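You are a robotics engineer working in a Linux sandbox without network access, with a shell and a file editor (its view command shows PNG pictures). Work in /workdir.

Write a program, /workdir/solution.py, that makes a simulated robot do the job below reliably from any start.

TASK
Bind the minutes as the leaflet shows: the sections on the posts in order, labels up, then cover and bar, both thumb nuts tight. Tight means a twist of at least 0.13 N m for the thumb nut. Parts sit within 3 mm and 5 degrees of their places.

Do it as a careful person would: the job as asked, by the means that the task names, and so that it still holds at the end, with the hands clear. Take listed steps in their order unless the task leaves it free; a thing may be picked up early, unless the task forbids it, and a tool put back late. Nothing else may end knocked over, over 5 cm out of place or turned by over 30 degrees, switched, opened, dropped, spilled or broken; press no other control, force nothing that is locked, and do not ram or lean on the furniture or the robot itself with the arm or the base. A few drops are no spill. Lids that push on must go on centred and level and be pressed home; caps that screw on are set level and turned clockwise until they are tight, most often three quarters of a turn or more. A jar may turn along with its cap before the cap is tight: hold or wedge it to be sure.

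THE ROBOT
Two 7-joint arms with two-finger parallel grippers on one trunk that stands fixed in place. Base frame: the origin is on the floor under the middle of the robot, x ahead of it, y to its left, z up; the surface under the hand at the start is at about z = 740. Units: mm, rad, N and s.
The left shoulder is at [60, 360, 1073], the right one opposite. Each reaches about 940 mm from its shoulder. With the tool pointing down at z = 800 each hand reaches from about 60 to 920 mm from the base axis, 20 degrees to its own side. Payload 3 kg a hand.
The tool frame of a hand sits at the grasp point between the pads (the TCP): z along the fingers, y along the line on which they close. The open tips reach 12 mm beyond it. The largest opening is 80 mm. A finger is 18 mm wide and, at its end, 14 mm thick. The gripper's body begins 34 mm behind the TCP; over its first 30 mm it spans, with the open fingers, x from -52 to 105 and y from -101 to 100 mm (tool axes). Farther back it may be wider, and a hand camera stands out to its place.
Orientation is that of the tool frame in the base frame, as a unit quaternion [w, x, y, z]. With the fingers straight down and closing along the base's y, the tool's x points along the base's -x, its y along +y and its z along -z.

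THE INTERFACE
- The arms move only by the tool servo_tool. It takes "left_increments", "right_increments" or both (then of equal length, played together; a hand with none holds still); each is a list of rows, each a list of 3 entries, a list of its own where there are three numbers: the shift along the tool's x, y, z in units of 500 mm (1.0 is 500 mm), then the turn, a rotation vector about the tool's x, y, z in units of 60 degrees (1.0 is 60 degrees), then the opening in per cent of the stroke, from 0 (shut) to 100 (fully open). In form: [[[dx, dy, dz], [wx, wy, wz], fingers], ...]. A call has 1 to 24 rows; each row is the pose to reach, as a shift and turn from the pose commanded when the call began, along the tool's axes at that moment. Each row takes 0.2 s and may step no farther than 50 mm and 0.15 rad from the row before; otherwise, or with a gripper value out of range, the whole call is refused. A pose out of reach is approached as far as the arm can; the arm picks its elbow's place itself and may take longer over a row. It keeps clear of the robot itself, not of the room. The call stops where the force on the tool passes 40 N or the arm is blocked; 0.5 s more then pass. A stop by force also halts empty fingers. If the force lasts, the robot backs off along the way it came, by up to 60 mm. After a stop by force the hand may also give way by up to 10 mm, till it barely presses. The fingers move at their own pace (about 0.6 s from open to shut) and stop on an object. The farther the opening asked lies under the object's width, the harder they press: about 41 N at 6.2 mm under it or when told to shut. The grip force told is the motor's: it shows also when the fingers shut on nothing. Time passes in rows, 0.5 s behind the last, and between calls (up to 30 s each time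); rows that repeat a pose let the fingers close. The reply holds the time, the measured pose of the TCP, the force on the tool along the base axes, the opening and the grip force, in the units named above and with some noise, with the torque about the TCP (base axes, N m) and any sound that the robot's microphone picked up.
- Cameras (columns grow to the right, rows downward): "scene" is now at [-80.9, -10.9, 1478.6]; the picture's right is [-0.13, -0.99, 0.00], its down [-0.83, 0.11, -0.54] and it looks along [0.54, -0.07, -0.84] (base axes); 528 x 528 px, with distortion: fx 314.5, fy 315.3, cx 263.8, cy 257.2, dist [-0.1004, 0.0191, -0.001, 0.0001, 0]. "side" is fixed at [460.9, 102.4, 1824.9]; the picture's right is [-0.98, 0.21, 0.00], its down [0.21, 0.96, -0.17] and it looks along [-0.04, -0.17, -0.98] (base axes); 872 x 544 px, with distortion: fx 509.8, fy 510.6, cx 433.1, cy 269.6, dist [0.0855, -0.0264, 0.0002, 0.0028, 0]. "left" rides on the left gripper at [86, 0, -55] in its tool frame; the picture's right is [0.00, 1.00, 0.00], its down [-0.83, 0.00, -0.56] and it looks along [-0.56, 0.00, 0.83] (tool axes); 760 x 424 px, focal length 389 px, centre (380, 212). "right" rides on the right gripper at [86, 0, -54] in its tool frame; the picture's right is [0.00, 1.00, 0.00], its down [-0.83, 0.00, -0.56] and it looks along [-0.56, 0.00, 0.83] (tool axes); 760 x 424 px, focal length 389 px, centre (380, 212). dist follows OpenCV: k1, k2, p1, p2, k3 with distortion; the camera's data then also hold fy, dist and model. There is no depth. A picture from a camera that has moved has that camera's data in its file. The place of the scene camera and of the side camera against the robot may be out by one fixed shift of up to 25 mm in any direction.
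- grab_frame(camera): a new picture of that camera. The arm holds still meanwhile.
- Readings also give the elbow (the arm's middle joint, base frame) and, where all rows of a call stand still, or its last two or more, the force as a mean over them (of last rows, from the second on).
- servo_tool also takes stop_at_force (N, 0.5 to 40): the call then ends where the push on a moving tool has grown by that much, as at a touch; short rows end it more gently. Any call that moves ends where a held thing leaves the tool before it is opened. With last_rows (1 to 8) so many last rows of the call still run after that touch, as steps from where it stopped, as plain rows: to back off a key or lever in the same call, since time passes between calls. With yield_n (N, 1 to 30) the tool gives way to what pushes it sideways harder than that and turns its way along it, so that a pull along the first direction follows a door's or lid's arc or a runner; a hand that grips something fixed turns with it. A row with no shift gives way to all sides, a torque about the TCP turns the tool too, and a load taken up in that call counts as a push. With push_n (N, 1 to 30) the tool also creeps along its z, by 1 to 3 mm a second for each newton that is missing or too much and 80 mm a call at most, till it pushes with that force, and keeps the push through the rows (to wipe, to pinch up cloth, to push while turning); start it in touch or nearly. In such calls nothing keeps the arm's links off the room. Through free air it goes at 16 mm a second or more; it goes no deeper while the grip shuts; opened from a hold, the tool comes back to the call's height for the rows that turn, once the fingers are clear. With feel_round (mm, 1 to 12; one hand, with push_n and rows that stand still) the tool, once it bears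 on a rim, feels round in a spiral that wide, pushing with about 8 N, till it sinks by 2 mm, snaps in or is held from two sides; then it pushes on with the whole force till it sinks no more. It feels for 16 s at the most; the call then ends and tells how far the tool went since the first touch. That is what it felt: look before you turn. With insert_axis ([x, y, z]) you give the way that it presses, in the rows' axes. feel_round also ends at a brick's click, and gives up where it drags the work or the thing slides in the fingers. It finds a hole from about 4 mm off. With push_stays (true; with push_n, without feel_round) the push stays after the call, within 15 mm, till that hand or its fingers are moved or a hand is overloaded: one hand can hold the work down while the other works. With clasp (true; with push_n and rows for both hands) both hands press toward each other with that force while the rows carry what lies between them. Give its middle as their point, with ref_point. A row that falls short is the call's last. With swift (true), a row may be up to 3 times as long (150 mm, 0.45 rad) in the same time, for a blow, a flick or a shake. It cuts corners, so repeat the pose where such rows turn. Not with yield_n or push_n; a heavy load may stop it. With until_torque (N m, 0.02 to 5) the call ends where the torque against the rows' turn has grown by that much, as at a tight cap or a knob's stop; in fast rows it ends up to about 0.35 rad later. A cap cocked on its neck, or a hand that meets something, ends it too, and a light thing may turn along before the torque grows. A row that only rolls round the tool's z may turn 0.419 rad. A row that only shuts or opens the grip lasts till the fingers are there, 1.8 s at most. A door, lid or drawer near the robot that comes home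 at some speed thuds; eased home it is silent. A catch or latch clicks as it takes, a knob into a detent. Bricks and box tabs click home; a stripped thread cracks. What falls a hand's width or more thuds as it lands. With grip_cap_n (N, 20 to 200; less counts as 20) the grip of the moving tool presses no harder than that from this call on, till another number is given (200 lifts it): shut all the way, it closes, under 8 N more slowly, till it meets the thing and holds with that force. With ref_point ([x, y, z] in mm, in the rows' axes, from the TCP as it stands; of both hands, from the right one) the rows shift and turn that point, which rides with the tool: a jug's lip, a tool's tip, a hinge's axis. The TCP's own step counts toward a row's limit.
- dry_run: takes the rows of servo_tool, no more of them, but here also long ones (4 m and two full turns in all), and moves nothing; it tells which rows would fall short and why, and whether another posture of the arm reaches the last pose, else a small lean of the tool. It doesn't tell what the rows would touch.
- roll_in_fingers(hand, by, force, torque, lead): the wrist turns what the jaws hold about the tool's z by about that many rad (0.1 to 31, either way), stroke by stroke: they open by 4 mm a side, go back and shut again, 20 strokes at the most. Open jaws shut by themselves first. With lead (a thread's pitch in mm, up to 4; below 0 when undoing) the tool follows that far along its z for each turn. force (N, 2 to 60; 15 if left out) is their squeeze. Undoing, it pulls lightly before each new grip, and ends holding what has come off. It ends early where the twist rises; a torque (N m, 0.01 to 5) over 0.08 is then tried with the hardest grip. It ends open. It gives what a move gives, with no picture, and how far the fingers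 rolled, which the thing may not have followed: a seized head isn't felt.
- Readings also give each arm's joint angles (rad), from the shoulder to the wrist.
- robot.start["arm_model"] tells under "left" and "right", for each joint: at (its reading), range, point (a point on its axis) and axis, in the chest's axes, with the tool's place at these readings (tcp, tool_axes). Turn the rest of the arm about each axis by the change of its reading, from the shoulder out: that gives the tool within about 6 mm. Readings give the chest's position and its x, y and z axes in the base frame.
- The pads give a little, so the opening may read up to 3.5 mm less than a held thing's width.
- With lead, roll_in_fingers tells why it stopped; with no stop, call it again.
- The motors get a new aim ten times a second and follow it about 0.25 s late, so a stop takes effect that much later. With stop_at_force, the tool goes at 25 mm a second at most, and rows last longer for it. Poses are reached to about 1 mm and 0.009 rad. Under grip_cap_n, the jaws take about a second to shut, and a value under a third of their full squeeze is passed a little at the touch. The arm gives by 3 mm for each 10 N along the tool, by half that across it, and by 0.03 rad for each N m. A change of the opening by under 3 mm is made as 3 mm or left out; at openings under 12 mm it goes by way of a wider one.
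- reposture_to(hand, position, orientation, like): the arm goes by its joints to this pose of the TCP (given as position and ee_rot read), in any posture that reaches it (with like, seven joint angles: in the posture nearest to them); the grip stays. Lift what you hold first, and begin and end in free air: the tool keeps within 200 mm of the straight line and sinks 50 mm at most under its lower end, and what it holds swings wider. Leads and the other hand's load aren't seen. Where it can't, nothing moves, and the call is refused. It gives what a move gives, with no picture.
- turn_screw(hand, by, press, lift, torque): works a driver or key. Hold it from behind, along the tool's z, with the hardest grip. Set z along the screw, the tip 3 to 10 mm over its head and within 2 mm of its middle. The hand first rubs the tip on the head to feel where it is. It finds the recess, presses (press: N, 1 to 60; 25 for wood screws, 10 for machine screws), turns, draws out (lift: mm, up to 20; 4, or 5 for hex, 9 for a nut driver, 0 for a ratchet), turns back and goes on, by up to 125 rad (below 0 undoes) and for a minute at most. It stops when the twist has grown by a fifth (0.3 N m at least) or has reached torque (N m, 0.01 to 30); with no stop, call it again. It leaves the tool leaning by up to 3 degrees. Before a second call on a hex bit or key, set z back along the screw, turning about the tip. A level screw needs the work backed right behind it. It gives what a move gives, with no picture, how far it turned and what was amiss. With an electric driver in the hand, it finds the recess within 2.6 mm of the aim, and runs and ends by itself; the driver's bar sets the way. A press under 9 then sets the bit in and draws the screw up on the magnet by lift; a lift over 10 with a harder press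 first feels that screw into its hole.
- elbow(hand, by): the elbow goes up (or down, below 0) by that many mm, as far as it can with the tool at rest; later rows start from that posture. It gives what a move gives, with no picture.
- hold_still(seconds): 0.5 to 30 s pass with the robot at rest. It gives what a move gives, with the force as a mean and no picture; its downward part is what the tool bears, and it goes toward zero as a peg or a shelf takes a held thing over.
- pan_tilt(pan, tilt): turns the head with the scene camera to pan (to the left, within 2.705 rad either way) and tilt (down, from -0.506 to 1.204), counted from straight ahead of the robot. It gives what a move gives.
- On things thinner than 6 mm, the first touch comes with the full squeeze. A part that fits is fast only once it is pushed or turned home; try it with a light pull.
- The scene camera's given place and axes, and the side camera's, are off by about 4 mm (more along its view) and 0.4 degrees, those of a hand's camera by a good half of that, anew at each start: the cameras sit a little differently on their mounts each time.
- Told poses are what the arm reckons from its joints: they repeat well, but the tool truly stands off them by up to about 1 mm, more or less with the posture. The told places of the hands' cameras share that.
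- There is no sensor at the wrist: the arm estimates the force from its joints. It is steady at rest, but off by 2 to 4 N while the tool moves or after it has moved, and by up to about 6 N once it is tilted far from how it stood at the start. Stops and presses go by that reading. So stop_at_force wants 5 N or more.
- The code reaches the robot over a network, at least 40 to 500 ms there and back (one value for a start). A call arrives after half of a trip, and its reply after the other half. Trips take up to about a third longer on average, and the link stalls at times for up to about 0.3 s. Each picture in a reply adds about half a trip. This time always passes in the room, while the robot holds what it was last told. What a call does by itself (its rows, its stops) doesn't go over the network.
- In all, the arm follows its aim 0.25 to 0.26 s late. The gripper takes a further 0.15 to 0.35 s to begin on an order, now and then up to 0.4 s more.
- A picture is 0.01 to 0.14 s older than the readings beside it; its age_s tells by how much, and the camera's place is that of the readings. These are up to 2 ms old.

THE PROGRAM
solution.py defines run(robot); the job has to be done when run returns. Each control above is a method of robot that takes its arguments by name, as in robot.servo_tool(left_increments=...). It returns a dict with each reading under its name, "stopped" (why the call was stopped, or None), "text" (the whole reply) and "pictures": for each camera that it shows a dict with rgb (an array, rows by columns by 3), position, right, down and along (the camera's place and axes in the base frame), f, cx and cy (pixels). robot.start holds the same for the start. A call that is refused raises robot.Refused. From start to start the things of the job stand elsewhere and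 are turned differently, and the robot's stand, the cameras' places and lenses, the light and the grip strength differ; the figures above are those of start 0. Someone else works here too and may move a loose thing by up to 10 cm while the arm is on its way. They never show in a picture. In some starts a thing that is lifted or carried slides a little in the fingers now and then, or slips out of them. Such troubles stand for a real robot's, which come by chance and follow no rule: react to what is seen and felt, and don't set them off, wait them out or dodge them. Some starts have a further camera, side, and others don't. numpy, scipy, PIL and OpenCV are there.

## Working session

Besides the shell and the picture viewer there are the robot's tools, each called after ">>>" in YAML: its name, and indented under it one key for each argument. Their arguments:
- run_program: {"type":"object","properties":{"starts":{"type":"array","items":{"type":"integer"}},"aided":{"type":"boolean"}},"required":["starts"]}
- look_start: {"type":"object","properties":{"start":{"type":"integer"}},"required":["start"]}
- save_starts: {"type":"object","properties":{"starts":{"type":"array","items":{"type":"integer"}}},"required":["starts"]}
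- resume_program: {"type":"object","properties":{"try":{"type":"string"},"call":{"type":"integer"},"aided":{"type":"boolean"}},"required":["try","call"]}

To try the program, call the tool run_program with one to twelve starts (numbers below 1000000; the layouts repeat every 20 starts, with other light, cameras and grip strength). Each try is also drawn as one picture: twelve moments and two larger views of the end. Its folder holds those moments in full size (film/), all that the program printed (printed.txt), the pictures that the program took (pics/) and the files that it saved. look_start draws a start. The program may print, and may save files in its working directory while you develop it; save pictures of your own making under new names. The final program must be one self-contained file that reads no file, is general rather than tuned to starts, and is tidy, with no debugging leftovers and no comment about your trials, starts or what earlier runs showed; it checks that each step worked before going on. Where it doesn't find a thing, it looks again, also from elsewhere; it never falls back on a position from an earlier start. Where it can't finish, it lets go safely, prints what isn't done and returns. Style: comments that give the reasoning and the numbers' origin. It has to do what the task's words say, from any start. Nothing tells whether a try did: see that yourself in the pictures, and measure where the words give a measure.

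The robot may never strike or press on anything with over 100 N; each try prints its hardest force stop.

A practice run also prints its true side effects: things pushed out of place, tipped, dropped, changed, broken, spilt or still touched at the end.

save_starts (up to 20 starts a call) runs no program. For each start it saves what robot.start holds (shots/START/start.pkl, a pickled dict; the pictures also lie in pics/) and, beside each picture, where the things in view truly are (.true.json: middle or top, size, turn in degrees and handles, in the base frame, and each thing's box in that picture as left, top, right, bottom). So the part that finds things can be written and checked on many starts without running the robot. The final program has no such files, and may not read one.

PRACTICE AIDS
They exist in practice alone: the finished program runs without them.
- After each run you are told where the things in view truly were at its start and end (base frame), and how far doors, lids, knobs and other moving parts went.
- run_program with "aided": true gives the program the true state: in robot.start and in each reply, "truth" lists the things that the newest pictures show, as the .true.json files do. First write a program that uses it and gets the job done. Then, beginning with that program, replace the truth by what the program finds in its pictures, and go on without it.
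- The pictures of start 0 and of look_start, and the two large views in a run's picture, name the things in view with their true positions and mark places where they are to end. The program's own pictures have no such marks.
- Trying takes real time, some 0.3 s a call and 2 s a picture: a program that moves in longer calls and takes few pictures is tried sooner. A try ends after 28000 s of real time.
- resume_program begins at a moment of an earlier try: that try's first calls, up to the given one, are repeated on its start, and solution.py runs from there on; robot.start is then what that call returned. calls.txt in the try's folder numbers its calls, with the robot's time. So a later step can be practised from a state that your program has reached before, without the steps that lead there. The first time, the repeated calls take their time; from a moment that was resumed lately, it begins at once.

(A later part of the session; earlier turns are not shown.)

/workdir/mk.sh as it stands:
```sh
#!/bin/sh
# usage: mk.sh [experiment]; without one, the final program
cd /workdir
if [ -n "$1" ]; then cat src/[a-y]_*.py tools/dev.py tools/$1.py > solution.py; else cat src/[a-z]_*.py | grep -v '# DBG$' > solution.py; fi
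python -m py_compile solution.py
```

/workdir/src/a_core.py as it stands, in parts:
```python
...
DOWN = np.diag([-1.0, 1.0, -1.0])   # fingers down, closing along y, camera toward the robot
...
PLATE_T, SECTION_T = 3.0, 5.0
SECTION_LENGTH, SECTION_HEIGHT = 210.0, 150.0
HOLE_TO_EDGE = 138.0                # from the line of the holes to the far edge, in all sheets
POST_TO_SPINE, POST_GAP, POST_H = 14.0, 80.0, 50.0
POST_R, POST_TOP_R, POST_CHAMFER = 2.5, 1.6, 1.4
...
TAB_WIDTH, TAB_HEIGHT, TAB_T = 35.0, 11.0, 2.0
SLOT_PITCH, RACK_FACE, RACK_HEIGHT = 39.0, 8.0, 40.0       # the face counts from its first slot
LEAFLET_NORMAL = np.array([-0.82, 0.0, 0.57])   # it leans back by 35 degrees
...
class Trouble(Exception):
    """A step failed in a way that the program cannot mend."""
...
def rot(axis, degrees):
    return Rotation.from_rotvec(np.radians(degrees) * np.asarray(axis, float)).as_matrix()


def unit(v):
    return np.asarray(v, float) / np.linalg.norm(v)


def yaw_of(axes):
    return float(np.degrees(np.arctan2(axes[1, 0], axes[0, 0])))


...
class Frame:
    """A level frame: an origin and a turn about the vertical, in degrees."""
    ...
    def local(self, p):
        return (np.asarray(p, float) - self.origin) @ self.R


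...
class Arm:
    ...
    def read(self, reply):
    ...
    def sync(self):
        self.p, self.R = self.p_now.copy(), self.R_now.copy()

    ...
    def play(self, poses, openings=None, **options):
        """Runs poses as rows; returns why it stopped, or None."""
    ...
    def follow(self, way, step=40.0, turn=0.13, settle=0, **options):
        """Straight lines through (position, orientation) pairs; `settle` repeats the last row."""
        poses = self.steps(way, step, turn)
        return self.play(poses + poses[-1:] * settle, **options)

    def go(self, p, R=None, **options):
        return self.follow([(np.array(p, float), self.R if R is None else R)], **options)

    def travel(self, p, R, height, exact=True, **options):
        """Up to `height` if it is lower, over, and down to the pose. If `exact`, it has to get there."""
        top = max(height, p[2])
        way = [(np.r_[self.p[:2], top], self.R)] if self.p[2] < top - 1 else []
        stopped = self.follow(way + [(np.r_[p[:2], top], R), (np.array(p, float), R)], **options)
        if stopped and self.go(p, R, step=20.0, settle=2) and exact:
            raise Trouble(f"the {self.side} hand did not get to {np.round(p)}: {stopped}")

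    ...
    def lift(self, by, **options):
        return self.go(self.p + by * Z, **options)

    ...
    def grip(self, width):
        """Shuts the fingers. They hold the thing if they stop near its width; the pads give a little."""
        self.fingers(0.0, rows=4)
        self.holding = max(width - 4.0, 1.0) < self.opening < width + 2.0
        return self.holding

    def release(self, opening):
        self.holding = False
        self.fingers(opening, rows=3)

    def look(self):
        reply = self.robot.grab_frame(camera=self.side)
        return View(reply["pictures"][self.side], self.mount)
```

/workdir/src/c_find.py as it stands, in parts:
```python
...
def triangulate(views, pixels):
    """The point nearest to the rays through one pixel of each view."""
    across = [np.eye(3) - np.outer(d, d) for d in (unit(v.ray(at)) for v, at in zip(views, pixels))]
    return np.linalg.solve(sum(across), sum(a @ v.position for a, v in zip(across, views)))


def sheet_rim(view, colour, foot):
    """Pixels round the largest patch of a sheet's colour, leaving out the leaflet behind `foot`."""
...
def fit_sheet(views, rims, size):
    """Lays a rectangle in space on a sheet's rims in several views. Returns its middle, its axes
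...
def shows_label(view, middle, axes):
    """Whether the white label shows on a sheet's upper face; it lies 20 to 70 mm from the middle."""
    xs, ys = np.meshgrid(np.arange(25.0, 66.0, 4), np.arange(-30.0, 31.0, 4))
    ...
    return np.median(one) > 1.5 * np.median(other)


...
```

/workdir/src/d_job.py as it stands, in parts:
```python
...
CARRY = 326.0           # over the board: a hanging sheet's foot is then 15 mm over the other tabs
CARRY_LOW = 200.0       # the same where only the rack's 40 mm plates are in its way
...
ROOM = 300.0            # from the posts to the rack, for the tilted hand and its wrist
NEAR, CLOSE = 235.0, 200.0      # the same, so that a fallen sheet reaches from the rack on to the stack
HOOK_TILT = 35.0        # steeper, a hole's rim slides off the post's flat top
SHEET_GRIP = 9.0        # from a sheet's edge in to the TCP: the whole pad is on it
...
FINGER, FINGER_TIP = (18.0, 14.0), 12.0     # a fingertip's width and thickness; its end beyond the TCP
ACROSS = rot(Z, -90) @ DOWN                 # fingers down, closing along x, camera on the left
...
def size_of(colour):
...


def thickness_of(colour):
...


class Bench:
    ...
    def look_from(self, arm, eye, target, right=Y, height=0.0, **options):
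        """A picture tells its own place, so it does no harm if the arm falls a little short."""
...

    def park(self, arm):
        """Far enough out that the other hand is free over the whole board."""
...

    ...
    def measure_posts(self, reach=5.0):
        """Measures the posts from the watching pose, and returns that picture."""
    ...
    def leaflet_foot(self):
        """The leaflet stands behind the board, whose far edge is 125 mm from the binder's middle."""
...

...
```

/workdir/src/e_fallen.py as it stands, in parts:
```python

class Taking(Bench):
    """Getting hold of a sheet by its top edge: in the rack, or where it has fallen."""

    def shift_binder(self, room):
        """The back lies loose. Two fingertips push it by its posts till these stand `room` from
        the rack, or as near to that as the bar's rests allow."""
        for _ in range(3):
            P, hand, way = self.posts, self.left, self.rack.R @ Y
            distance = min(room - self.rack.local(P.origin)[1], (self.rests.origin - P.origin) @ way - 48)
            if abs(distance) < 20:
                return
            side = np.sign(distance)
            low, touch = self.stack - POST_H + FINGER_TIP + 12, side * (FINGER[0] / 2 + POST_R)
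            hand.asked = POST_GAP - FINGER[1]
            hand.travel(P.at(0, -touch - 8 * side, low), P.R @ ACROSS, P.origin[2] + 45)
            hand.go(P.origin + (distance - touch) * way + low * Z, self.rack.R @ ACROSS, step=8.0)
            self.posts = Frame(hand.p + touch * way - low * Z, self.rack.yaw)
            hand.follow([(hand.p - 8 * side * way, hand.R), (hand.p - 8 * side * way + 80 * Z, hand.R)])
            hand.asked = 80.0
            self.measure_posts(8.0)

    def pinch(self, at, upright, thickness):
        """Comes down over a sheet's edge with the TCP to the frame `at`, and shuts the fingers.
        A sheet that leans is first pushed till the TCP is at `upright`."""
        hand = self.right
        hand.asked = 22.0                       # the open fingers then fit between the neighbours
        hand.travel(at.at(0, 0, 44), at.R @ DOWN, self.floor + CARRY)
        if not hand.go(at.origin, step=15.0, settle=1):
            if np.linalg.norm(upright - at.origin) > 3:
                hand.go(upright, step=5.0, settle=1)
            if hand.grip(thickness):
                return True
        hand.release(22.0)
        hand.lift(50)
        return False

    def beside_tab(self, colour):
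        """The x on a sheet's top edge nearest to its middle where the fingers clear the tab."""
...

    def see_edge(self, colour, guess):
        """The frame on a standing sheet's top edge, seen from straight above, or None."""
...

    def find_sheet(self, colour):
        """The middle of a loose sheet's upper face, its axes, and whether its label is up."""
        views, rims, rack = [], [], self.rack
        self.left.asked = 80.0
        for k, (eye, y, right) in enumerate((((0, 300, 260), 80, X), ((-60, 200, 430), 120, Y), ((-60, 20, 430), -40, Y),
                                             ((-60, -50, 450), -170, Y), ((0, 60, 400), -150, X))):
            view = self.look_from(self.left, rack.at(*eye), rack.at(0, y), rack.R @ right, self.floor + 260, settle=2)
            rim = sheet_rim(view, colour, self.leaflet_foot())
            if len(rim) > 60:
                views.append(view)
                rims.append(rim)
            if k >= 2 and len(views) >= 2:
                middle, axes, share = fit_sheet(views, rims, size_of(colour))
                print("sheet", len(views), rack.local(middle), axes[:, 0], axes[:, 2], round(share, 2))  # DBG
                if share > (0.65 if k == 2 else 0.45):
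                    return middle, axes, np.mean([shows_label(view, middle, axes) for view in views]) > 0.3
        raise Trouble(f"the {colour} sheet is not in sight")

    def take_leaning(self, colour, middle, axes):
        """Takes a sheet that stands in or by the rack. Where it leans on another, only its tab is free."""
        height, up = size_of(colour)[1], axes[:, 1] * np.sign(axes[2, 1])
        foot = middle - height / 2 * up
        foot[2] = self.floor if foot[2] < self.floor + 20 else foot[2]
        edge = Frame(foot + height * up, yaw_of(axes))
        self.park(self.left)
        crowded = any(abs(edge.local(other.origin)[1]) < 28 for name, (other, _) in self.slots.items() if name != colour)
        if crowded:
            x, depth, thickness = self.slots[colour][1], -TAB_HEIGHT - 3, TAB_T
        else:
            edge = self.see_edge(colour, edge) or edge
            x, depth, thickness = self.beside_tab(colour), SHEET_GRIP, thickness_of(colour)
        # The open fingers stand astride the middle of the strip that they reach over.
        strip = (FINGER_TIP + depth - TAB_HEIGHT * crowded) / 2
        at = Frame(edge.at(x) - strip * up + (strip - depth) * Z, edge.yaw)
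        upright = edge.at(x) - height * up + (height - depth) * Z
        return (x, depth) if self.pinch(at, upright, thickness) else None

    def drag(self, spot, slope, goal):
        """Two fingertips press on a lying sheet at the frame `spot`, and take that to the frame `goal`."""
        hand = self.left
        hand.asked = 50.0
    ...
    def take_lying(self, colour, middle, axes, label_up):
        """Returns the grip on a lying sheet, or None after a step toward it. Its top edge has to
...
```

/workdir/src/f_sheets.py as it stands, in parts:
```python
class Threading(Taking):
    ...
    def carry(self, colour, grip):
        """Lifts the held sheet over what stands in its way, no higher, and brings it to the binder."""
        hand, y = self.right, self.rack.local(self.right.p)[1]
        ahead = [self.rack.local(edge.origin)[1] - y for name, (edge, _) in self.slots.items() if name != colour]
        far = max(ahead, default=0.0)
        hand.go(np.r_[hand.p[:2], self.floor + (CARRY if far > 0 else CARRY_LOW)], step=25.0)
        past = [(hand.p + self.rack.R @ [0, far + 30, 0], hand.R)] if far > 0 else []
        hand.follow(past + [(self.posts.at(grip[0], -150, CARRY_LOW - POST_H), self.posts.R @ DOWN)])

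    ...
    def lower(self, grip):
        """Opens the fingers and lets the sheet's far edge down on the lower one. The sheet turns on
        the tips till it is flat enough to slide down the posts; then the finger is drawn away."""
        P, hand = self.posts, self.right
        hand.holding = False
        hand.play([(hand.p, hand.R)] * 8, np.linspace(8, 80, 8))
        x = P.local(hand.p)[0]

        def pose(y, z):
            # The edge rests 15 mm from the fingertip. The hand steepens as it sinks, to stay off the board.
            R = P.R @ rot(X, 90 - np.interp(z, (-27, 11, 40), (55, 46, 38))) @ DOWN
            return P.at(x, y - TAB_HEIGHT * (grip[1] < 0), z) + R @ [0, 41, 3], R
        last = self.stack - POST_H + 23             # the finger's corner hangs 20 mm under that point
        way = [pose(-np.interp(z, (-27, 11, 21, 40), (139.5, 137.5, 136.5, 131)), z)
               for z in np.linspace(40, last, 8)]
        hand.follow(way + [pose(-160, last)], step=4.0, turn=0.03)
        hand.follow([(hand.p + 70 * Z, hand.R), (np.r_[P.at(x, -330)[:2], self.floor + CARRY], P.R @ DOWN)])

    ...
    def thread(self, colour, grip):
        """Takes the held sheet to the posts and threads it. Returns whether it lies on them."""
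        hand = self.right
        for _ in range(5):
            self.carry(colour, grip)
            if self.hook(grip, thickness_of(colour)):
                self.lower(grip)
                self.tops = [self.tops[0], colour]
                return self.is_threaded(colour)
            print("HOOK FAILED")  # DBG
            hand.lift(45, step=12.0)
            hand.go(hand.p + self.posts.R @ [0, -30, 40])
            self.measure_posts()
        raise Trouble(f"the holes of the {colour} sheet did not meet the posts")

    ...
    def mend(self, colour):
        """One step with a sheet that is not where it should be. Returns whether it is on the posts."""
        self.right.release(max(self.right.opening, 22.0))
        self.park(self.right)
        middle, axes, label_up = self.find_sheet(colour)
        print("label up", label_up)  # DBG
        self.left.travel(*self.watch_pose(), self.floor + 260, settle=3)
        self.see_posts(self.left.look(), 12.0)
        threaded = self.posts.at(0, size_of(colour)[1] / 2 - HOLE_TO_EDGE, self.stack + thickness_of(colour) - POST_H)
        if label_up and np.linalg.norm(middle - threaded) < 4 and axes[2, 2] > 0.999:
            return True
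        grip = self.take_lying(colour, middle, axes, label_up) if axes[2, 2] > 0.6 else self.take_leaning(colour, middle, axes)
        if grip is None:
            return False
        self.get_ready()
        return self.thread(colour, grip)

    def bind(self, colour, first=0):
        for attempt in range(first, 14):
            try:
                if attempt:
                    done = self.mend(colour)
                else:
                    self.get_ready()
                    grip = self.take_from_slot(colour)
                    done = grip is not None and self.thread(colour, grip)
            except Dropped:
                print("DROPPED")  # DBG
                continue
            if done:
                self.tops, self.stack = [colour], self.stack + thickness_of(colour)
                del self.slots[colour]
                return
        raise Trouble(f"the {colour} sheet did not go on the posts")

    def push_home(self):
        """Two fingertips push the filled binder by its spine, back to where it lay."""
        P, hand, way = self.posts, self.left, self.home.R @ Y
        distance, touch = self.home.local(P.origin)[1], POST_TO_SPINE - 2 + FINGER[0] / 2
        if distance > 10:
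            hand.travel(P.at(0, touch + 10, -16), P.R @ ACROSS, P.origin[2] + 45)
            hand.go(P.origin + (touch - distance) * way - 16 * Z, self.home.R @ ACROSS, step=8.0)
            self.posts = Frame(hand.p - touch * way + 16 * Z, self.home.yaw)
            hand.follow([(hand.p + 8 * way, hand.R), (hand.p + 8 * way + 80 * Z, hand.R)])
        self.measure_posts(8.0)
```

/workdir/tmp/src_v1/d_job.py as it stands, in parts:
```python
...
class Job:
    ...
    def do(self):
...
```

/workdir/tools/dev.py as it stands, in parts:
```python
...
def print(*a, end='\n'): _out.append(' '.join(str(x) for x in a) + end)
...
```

View /tmp/m.png

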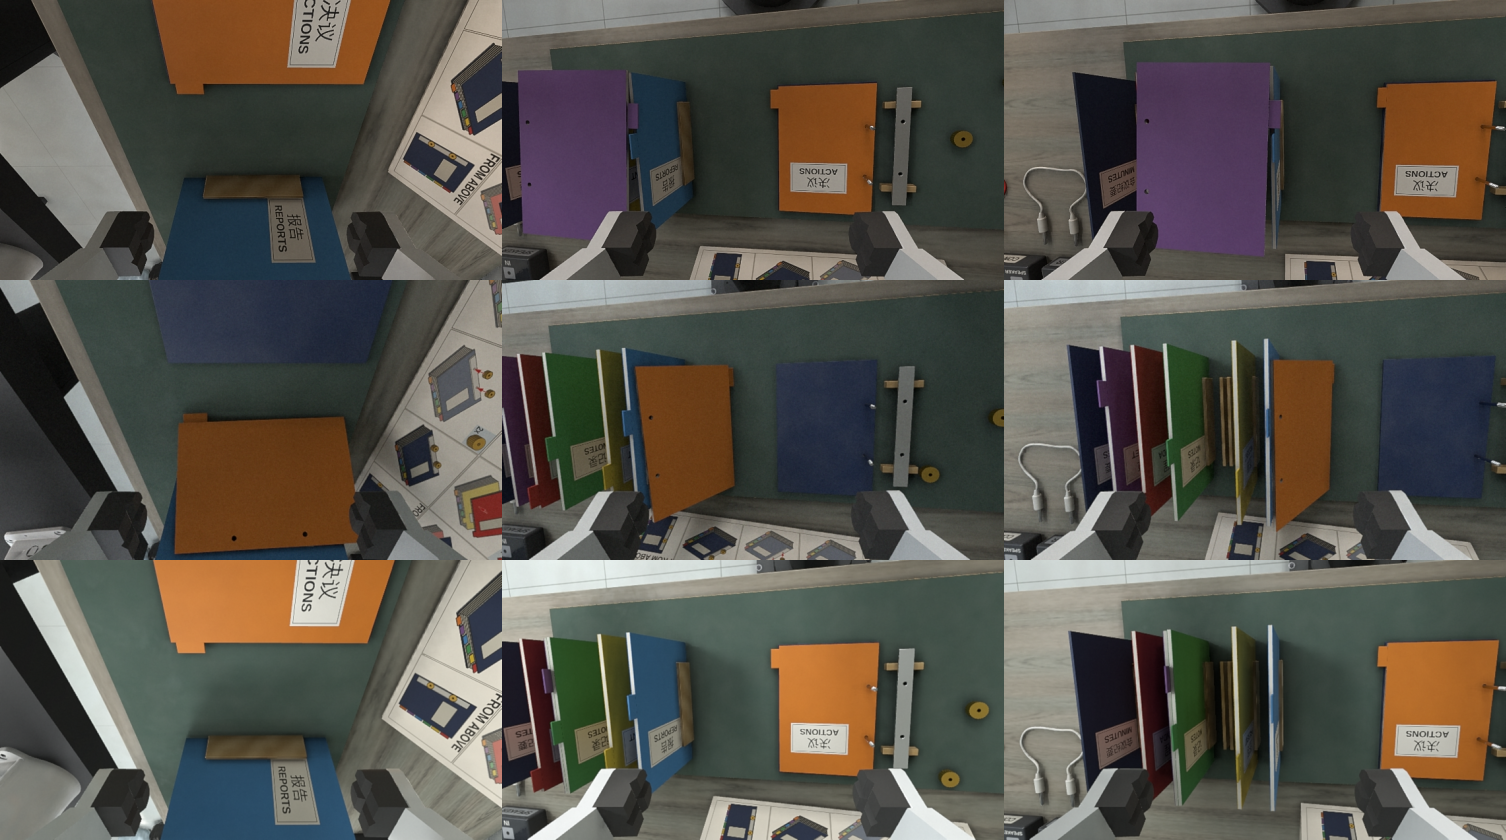

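```bash
cd /workdir && python - <<'E'
p='/workdir/src/e_fallen.py'; s=open(p).read()
s=s.replace('''        if not hand.go(at.origin, step=15.0, settle=1):
            if np.linalg.norm(upright - at.origin) > 3:
                hand.go(upright, step=5.0, settle=1)
''','''        if not hand.go(at.origin, step=15.0, settle=1, stop_at_force=15):
            if np.linalg.norm(upright - at.origin) > 3:
                hand.go(upright, step=5.0, settle=1, stop_at_force=6)
''')
a=s.index("    def find_sheet(")
s=s[:a]+'''    def find_sheet(self, colour):
        """The middle of a loose sheet's upper face, its axes, and whether its label shows."""
        rack, whole, small = self.rack, [], []
        self.left.asked = 80.0
        for k, (eye, y, right) in enumerate((((0, 300, 260), 80, X), ((-60, 200, 430), 90, Y), ((-60, 20, 430), -40, Y),
                                             ((0, 110, 330), -170, X), ((-60, -50, 450), -170, Y))):
            view = self.look_from(self.left, rack.at(*eye), rack.at(0, y), rack.R @ right, self.floor + 260, settle=2)
            rim = sheet_rim(view, colour, self.leaflet_foot())
            if len(rim) > 8:
                (whole if len(rim) > 50 else small).append((view, rim))
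            print("rim", len(rim))  # DBG
            if len(small) >= 2 and colour != "navy":            # hidden by its neighbours but for its tab
                tab = triangulate([view for view, _ in small], [rim.mean(0) for _, rim in small])
                print("sheet tab", rack.local(tab))  # DBG
                if abs(rack.local(tab)[2] - SECTION_HEIGHT) < 15:
                    middle = tab - rack.R @ [self.slots[colour][1], 0, (SECTION_HEIGHT + TAB_HEIGHT) / 2]
                    return middle, rack.R @ rot(X, 90), True
            if k >= 2 and len(whole) >= 2:
                middle, axes, share = fit_sheet(*zip(*whole), size_of(colour))
                print("sheet", len(whole), rack.local(middle), axes[:, 0], axes[:, 2], round(share, 2))  # DBG
                lowest = middle[2] - abs(axes[2, 1]) * SECTION_HEIGHT / 2
                if share > (0.65 if k == 2 else 0.45) and lowest > self.floor - 15:
                    return middle, axes, np.mean([shows_label(view, middle, axes) for view, _ in whole]) > 0.3
        raise Trouble(f"the {colour} sheet is not in sight")

    def standing(self, but):
        """Where the other sheets stand in the rack, along its y."""
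        return [self.rack.local(edge.origin)[1] for colour, (edge, _) in self.slots.items() if colour != but]

    def take_leaning(self, colour, foot, up, yaw):
        """Takes a sheet that stands in or by the rack. Where it leans on another, only its tab is free."""
        height = size_of(colour)[1]
        foot[2] = self.floor if foot[2] < self.floor + 20 else foot[2]
        edge = Frame(foot + height * up, yaw)
        self.park(self.left)
        crowded = any(abs(self.rack.local(edge.origin)[1] - y) < 28 for y in self.standing(colour))
        if crowded:
            x, depth, thickness = self.slots[colour][1], -TAB_HEIGHT - 3, TAB_T
        else:
            edge = self.see_edge(colour, edge) or edge
            x, depth, thickness = self.beside_tab(colour), SHEET_GRIP, thickness_of(colour)
        # The open fingers stand astride the middle of the strip that they reach over.
        strip = (FINGER_TIP + depth - TAB_HEIGHT * crowded) / 2
        at = Frame(edge.at(x) - strip * up + (strip - depth) * Z, edge.yaw)
        upright = edge.at(x) - height * up + (height - depth) * Z
        return (x, depth) if self.pinch(at, upright, thickness) else None

    def drag(self, spot, normal, goal):
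        """Two fingertips press on a sheet at the frame `spot`, and take that to the frame `goal`."""
        hand, clear = self.left, 10 + FINGER[0] / 2 * abs(normal[1] / normal[2])
        hand.asked = 50.0
        hand.travel(spot.at(0, 0, FINGER_TIP + clear), spot.R @ ACROSS, self.floor + CARRY_LOW)
        hand.lift(-25, step=4.0, stop_at_force=5)
        hand.go(np.r_[goal.origin[:2], hand.p[2]], goal.R @ ACROSS, step=5.0, turn=0.05, push_n=6, stop_at_force=15)
        hand.sync()
        hand.asked = 80.0
        hand.go(hand.p_now + 70 * Z)

    def tip_up(self, hand, swing, thickness, push):
        """One pad pushes a lying sheet, by `push` at most, till its other edge is stopped. Then it
        turns the sheet up, the fingers shut, and the hand rises. Returns whether it holds the sheet."""
        hand.asked = 80.0
        (start, R), outward = swing.pose(0), swing.outward
        hand.travel(start + 8 * outward + 12 * Z, R, self.floor + CARRY, settle=2)
        hand.lift(-13, step=3.0, settle=2, stop_at_force=15)
        print("down", hand.p_now - start, hand.force, swing.lean, swing.depth)  # DBG
        over = max(hand.p_now[2] - start[2], 0.0) * Z           # off what the fingertip has met
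        hand.go(start + 8 * outward + over, settle=2)
        stopped = hand.go(start - push * outward + over, step=2.0, stop_at_force=8)
        print("touch", stopped and stopped[:30], hand.p_now - start, hand.force)  # DBG
        swing.rim = swing.rim + over + ((hand.p_now - start) @ outward) * outward
        hand.follow([swing.pose(rise, 1.2) for rise in (0, 0, 0, 2, 5, 10, 15, 22, swing.last)], step=3.0, turn=0.03)
        if not hand.grip(thickness):
            hand.release(80.0)
        print("tipped", hand.opening, hand.force)  # DBG
        hand.go(hand.p + 20 * outward + 70 * Z, step=15.0)
        return hand.holding

    def put_on_stack(self, colour, middle, axes):
        """Takes a sheet that lies on or against the rack by its near end, and lays it on the stack."""
        rack, P, length, thickness = self.rack, self.posts, size_of(colour)[0], thickness_of(colour)
        y = rack.local(middle)[1]
        hand, other, camera = (self.left, self.right, Y) if y > 0 else (self.right, self.left, -Y)
        # The finger goes under it between two standing sheets.
        aside = max((0, -10, 10, -20, 20), key=lambda aside: min([16] + [abs(y + aside - at) for at in self.standing(colour)]))
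        rim = middle + axes @ [-length / 2, aside, -thickness]
        self.park(other)
        if self.tip_up(hand, Swing(rim, -axes[:, 0], axes[:, 2], length, rim[2] - self.floor - 6, camera), thickness, 3.0):
            down = Swing(P.at(-length / 2 - 10, aside - 100, self.stack - POST_H), P.R @ -X, Z, length, 40.0, camera)
            hand.travel(*down.pose(down.last), hand.p[2], step=20.0, turn=0.08)
            hand.open_slowly()
            p, R = down.pose(6)
            hand.follow([down.pose(rise) for rise in (30, 22, 15, 6)] + [(p + 25 * down.outward, R)], step=5.0, turn=0.03)
            hand.lift(100)

    def take_from_stack(self, colour, middle, axes, label_up):
        """Returns the grip on a sheet that lies on the stack, or None after a step toward it. Its
        foot needs a stop, the posts if its label is up, else the rack, and its top edge has to overhang."""
        P, height, thickness = self.posts, size_of(colour)[1], thickness_of(colour)
        sheet, out = Frame(middle, yaw_of(axes)), axes[:, 1] * (-1 if label_up else 1)
        goal = Frame(P.at(0, -POST_R - 3 - height / 2 if label_up else RACK_FACE - NEAR + height / 2), P.yaw)
        x, y, _ = goal.local(middle)
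        print("off", np.round([x, y, sheet.yaw - P.yaw], 1))  # DBG
        if abs(x) > 20 or abs(y) > 10 or abs(sheet.yaw - P.yaw) > 4:
            return self.drag(sheet, axes[:, 2], goal)
        if self.shift_binder(ROOM if label_up else NEAR):
            return None
        # The stack's known height tells the rim's better than the pictures do.
        x, foot = self.beside_tab(colour), middle - height / 2 * out
        rim = middle + height / 2 * out - thickness * axes[:, 2] + x * axes[:, 0]
        rise = self.stack * (1 if label_up else height / (-HOLE_TO_EDGE - P.local(foot)[1]))
        rim[2], gap = self.floor + rise, rise if label_up else rise - self.stack
        self.park(self.left)
        hand, swing = self.right, Swing(rim, out, axes[:, 2], height, gap, -X)
        if not self.tip_up(hand, swing, thickness, 40.0):
            return None
        hand.go(np.r_[(hand.p + 40 * swing.outward)[:2], self.floor + CARRY_LOW])
        hand.go(hand.p, sheet.R @ DOWN)
        if not label_up:                        # out of the way of the left hand, which makes room again
            hand.travel(self.rack.at(x, 25, CARRY), self.rack.R @ DOWN, self.floor + CARRY)
        return x, SHEET_GRIP

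    def take_fallen(self, colour, middle, axes, label_up):
        """Returns the grip on a fallen sheet, or None after a step toward it."""
        half, thickness = size_of(colour)[1] / 2, thickness_of(colour)
        up = axes[:, 1] * np.sign(axes[2, 1])
        foot, front = middle - half * up, middle + half * axes[:, 1] - thickness * axes[:, 2]
        if axes[2, 2] < 0.6 and self.rack.local(foot)[1] < 35:
            return self.take_leaning(colour, foot, up, yaw_of(axes))
        if self.posts.local(front)[1] > 10 - HOLE_TO_EDGE and front[2] > self.floor + self.stack - 4:
            return self.take_from_stack(colour, middle, axes, label_up)
        if axes[2, 2] < 0.9 and up[1] < 0:      # it leans on the first section like a ladder: draw out its foot
            spot = Frame(foot + 35 * up, yaw_of(axes))
            return self.drag(spot, axes[:, 2], Frame(self.rack.at(0, 115), self.rack.yaw))
        return self.put_on_stack(colour, middle, axes)
'''
s=s.replace('''class Taking(Bench):''','''class Swing:
    """Poses in which one pad of the open hand turns a sheet up about its other edge. `rim` is a
    point under the edge that rises, `out` points there in the sheet's plane, and `gap` is the free
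    height under it. The hand's camera is to be on the side `camera`."""

    def __init__(self, rim, out, normal, length, gap, camera):
        self.rim, self.out, self.length, self.side = rim, out, length, np.cross(out, normal)
        up = unit(Z - self.side[2] * self.side)
        self.outward = np.cross(up, self.side)
        x = self.side * np.sign(self.side @ camera)
        self.R = np.column_stack([x, np.cross(x, up), -up])
        # Half of the gap is for the leaning fingertip's own thickness, half for its depth under the rim.
        self.lean = np.degrees(np.arcsin(np.clip(gap / 2 / FINGER[1], 0.05, 0.5)))
        self.depth = np.clip(max(gap / 2, gap - FINGER[1] / 2), 0.0, 10.0)
        # From this rise on, the shutting finger's 40 mm bring the sheet in line with the hand.
        self.last = max(90 - 35 - np.degrees(40 / length + np.arcsin(out @ up)), 25.0)

    def pose(self, rise, squeeze=0.0):
        """Friction has to carry the rim till the pad is a ramp under it; so long it is squeezed."""
        lean = rot(self.side, -np.interp(rise, (5, 22), (self.lean, 35)))
        depth, out, R = np.interp(rise, (15, 30), (self.depth, 15)), rot(self.side, rise) @ self.out, lean @ self.R
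        rim = self.rim + self.length * (out - self.out) + SECTION_T * np.sin(np.radians(rise)) * self.outward
        return rim - squeeze * (rise < 20) * out + (depth - FINGER_TIP) * R[:, 2] - 40 * lean @ self.outward, R


class Taking(Bench):''')
s=s.replace('''        the rack, or as near to that as the bar's rests allow."""
        for _ in range(3):''','''        the rack, or as near to that as the bar's rests allow. Returns whether they had to."""
        for pushes in range(3):''')
s=s.replace('''            if abs(distance) < 20:
                return
''','''            if abs(distance) < 20:
                return pushes > 0
''')
s=s.replace('''            self.measure_posts(8.0)

    def pinch''','''            self.measure_posts(8.0)
        raise Trouble("the binder does not slide")

    def pinch''')
open(p,'w').write(s)

p='/workdir/src/a_core.py'; s=open(p).read()
s=s.replace("    def look(self):",'''    def open_slowly(self):
        self.holding = False
        self.play([(self.p, self.R)] * 8, np.linspace(8, 80, 8))

    def look(self):''')
s=s.replace("SLOT_PITCH, RACK_FACE, RACK_HEIGHT = 39.0, 8.0, 40.0       # the face counts from its first slot","SLOT_PITCH, RACK_FACE = 39.0, 8.0   # the rack's face counts from its first slot")
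open(p,'w').write(s)
p='/workdir/src/d_job.py'; s=open(p).read()
s=s.replace("NEAR, CLOSE = 235.0, 200.0      # the same","NEAR = 235.0            # the same")
open(p,'w').write(s)
p='/workdir/src/f_sheets.py'; s=open(p).read()
s=s.replace('''        hand.holding = False
        hand.play([(hand.p, hand.R)] * 8, np.linspace(8, 80, 8))
''','''        hand.open_slowly()
''')
s=s.replace("grip = self.take_lying(colour, middle, axes, label_up) if axes[2, 2] > 0.6 else self.take_leaning(colour, middle, axes)","grip = self.take_fallen(colour, middle, axes, label_up)")
s=s.replace('''        hand, y = self.right, self.rack.local(self.right.p)[1]
        ahead = [self.rack.local(edge.origin)[1] - y for name, (edge, _) in self.slots.items() if name != colour]
        far = max(ahead, default=0.0)
''','''        hand = self.right
        far = max(self.standing(colour), default=-np.inf) - self.rack.local(hand.p)[1]
''')
s=s.replace("self.floor + (CARRY if far > 0 else CARRY_LOW)]","self.floor + (CARRY if far > 0 else CARRY_LOW) + SHEET_GRIP - grip[1]]")
s=s.replace("-150, CARRY_LOW - POST_H)","-150, CARRY_LOW - POST_H + SHEET_GRIP - grip[1])")
open(p,'w').write(s)
E
sed -i 's/for attempt in range(first, 14)/for attempt in range(first, 6 if first else 12)/' src/f_sheets.py; ./mk.sh x10
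```

```text
(no output)
```

>>> resume_program:
  try: "044_start115"
  call: 127
  aided: true

```text
start 115: the program crashed; ended at 232 s after 0 calls; force stops 0; side effects: none; picture: runs/045_start115/film.png
truly, at the start (base frame, mm): orange section middle [608.0, -168.0, 829.0], turned 44.0 degrees; purple section middle [608.0, -285.0, 829.0], turned 43.0 degrees; blue section middle [608.0, -90.0, 829.0], turned 42.0 degrees; green section middle [608.0, -207.0, 829.0], turned 42.0 degrees; yellow section middle [608.0, -129.0, 829.0], turned 41.0 degrees; red section middle [608.0, -246.0, 829.0], turned 40.0 degrees; binder cover middle [608.0, -324.0, 825.0], turned -55.0 degrees; clamp bar middle [618.0, 260.0, 763.0], turned -90.0 degrees; thumb nut middle [605.0, 342.0, 756.0], turned 69.0 degrees; thumb nut middle [525.0, 402.0, 756.0], turned 100.0 degrees; binder leaflet middle [906.0, 130.0, 873.0], turned -89.0 degrees; binder back middle [623.0, 70.0, 774.0], turned -90.0 degrees; binding board middle [588.0, 50.0, 764.0], turned -90.0 degrees; white lead middle [694.0, -540.0, 743.0]; white plug middle [785.0, -504.0, 747.0], turned -90.0 degrees
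truly, at the end (base frame, mm): orange section middle [624.0, 142.0, 755.0], turned -91.0 degrees; purple section middle [602.0, -163.0, 910.0], turned 87.0 degrees; blue section middle [608.0, -90.0, 829.0], turned 90.0 degrees; green section middle [608.0, -206.0, 830.0], turned 90.0 degrees; yellow section middle [608.0, -129.0, 830.0], turned 90.0 degrees; red section middle [608.0, -246.0, 829.0], turned 85.0 degrees; binder cover middle [608.0, -324.0, 825.0], turned -44.0 degrees; clamp bar middle [618.0, 260.0, 763.0], turned -90.0 degrees; thumb nut middle [605.0, 342.0, 756.0], turned 69.0 degrees; thumb nut middle [525.0, 402.0, 756.0], turned 100.0 degrees; binder back middle [624.0, 148.0, 774.0], turned -91.0 degrees; binding board middle [588.0, 50.0, 764.0], turned -90.0 degrees; binder leaflet middle [906.0, 130.0, 873.0], turned -89.0 degrees
Traceback (most recent call last):
  File "solution.py", line 1539, in run
    robot = Logged(robot); job = restore_any(robot)
                                 ~~~~~~~~~~~^^^^^^^
  File "solution.py", line 1523, in restore_any
    a = pickle.load(open(f, 'rb'))['arms']
        ~~~~~~~~~~~^^^^^^^^^^^^^^^
EOFError: Ran out of input
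```

>>> resume_program:
  try: "044_start118"
  call: 42
  aided: true

```text
start 118: the program crashed; ended at 85 s after 0 calls; force stops 0; side effects: none; picture: runs/046_start118/film.png
truly, at the start (base frame, mm): orange section middle [458.0, -118.0, 829.0], turned 37.0 degrees; purple section middle [458.0, -235.0, 829.0], turned 36.0 degrees; blue section middle [458.0, -40.0, 829.0], turned 36.0 degrees; green section middle [458.0, -157.0, 829.0], turned 35.0 degrees; yellow section middle [458.0, -79.0, 829.0], turned 35.0 degrees; red section middle [458.0, -196.0, 829.0], turned 34.0 degrees; binder cover middle [458.0, -274.0, 825.0], turned -49.0 degrees; clamp bar middle [468.0, 310.0, 763.0], turned -90.0 degrees; thumb nut middle [452.0, 436.0, 756.0], turned -20.0 degrees; thumb nut middle [538.0, 351.0, 756.0], turned -36.0 degrees; white plug middle [635.0, -454.0, 747.0], turned -90.0 degrees; loudspeaker middle [763.0, -450.0, 816.0], turned -90.0 degrees; binder back middle [473.0, 120.0, 774.0], turned -90.0 degrees; white lead middle [544.0, -490.0, 743.0]; binder leaflet middle [741.0, 52.0, 873.0], turned -94.0 degrees; binding board middle [438.0, 100.0, 764.0], turned -90.0 degrees
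truly, at the end (base frame, mm): orange section middle [474.0, 5.0, 813.0], turned 95.0 degrees; purple section middle [458.0, -235.0, 829.0], turned 39.0 degrees; blue section middle [458.0, -42.0, 830.0], turned -90.0 degrees; green section middle [458.0, -157.0, 829.0], turned 38.0 degrees; yellow section middle [458.0, -79.0, 829.0], turned 35.0 degrees; red section middle [458.0, -196.0, 829.0], turned 37.0 degrees; binder cover middle [458.0, -274.0, 825.0], turned -45.0 degrees; clamp bar middle [468.0, 310.0, 763.0], turned -90.0 degrees; thumb nut middle [452.0, 436.0, 756.0], turned -20.0 degrees; thumb nut middle [538.0, 351.0, 756.0], turned -36.0 degrees; binder back middle [474.0, 197.0, 774.0], turned -90.0 degrees; binding board middle [438.0, 100.0, 764.0], turned -90.0 degrees; binder leaflet middle [741.0, 52.0, 873.0], turned -94.0 degrees
Traceback (most recent call last):
  File "solution.py", line 1539, in run
    robot = Logged(robot); job = restore_any(robot)
                                 ~~~~~~~~~~~^^^^^^^
  File "solution.py", line 1523, in restore_any
    a = pickle.load(open(f, 'rb'))['arms']
        ~~~~~~~~~~~^^^^^^^^^^^^^^^
EOFError: Ran out of input
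```

>>> resume_program:
  try: "044_start126"
  call: 123
  aided: true

```text
start 126: the program crashed; ended at 213 s after 0 calls; force stops 0; side effects: none; picture: runs/047_start126/film.png
truly, at the start (base frame, mm): orange section middle [458.0, -318.0, 829.0], turned 31.0 degrees; purple section middle [458.0, -435.0, 829.0], turned 31.0 degrees; blue section middle [458.0, -240.0, 829.0], turned 30.0 degrees; green section middle [458.0, -357.0, 829.0], turned 30.0 degrees; yellow section middle [458.0, -279.0, 829.0], turned 29.0 degrees; red section middle [458.0, -396.0, 829.0], turned 29.0 degrees; binder cover middle [458.0, -474.0, 825.0], turned -45.0 degrees; clamp bar middle [468.0, 110.0, 763.0], turned -90.0 degrees; thumb nut middle [573.0, 180.0, 756.0], turned -161.0 degrees; thumb nut middle [557.0, 43.0, 756.0], turned -68.0 degrees; binder back middle [473.0, -80.0, 774.0], turned -90.0 degrees; binding board middle [438.0, -100.0, 764.0], turned -90.0 degrees; binder leaflet middle [741.0, 5.0, 873.0], turned -92.0 degrees
truly, at the end (base frame, mm): orange section middle [472.0, -7.0, 755.0], turned -91.0 degrees; purple section middle [459.0, -369.0, 829.0], turned 90.0 degrees; blue section middle [458.0, -240.0, 829.0], turned 42.0 degrees; green section middle [458.0, -355.0, 830.0], turned 90.0 degrees; yellow section middle [458.0, -279.0, 829.0], turned 41.0 degrees; red section middle [458.0, -396.0, 829.0], turned 41.0 degrees; binder cover middle [458.0, -474.0, 825.0], turned -37.0 degrees; clamp bar middle [468.0, 110.0, 763.0], turned -90.0 degrees; thumb nut middle [573.0, 180.0, 756.0], turned -161.0 degrees; thumb nut middle [468.0, 209.0, 756.0], turned -69.0 degrees; binder back middle [472.0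, -1.0, 774.0], turned -90.0 degrees; binding board middle [438.0, -100.0, 764.0], turned -90.0 degrees; binder leaflet middle [741.0, 5.0, 873.0], turned -92.0 degrees
Traceback (most recent call last):
  File "solution.py", line 1539, in run
    robot = Logged(robot); job = restore_any(robot)
                                 ~~~~~~~~~~~^^^^^^^
  File "solution.py", line 1523, in restore_any
    a = pickle.load(open(f, 'rb'))['arms']
        ~~~~~~~~~~~^^^^^^^^^^^^^^^
EOFError: Ran out of input
```

```bash
cd /workdir && ls && wc -l src/*.py && cat mk.sh && ls runs | tail -30
```

```text
__pycache__
mk.sh
pics
runs
shots
solution.py
src
src_bak_a
start0
tmp
tools
  236 src/a_core.py
   52 src/b_see.py
  273 src/c_find.py
  274 src/d_job.py
  225 src/e_fallen.py
  154 src/f_sheets.py
  269 src/g_nuts.py
   16 src/z_run.py
 1499 total
#!/bin/sh
# usage: mk.sh [experiment]; without one, the final program
cd /workdir
if [ -n "$1" ]; then cat src/[a-y]_*.py tools/dev.py tools/$1.py > solution.py; else cat src/[a-z]_*.py | grep -v '# DBG$' > solution.py; fi
python -m py_compile solution.py
031_start106
031_start107
031_start108
031_start109
031_start110
031_start111
032_start108
033_start107
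034_start107
035_start8
036_start105
037_start102
038_start104
039_start106
040_start106
041_start102
042_start100
043_start115
043_start116
043_start118
043_start119
043_start126
043_start127
044_start115
044_start118
044_start119
044_start126
045_start115
046_start118
047_start126
```

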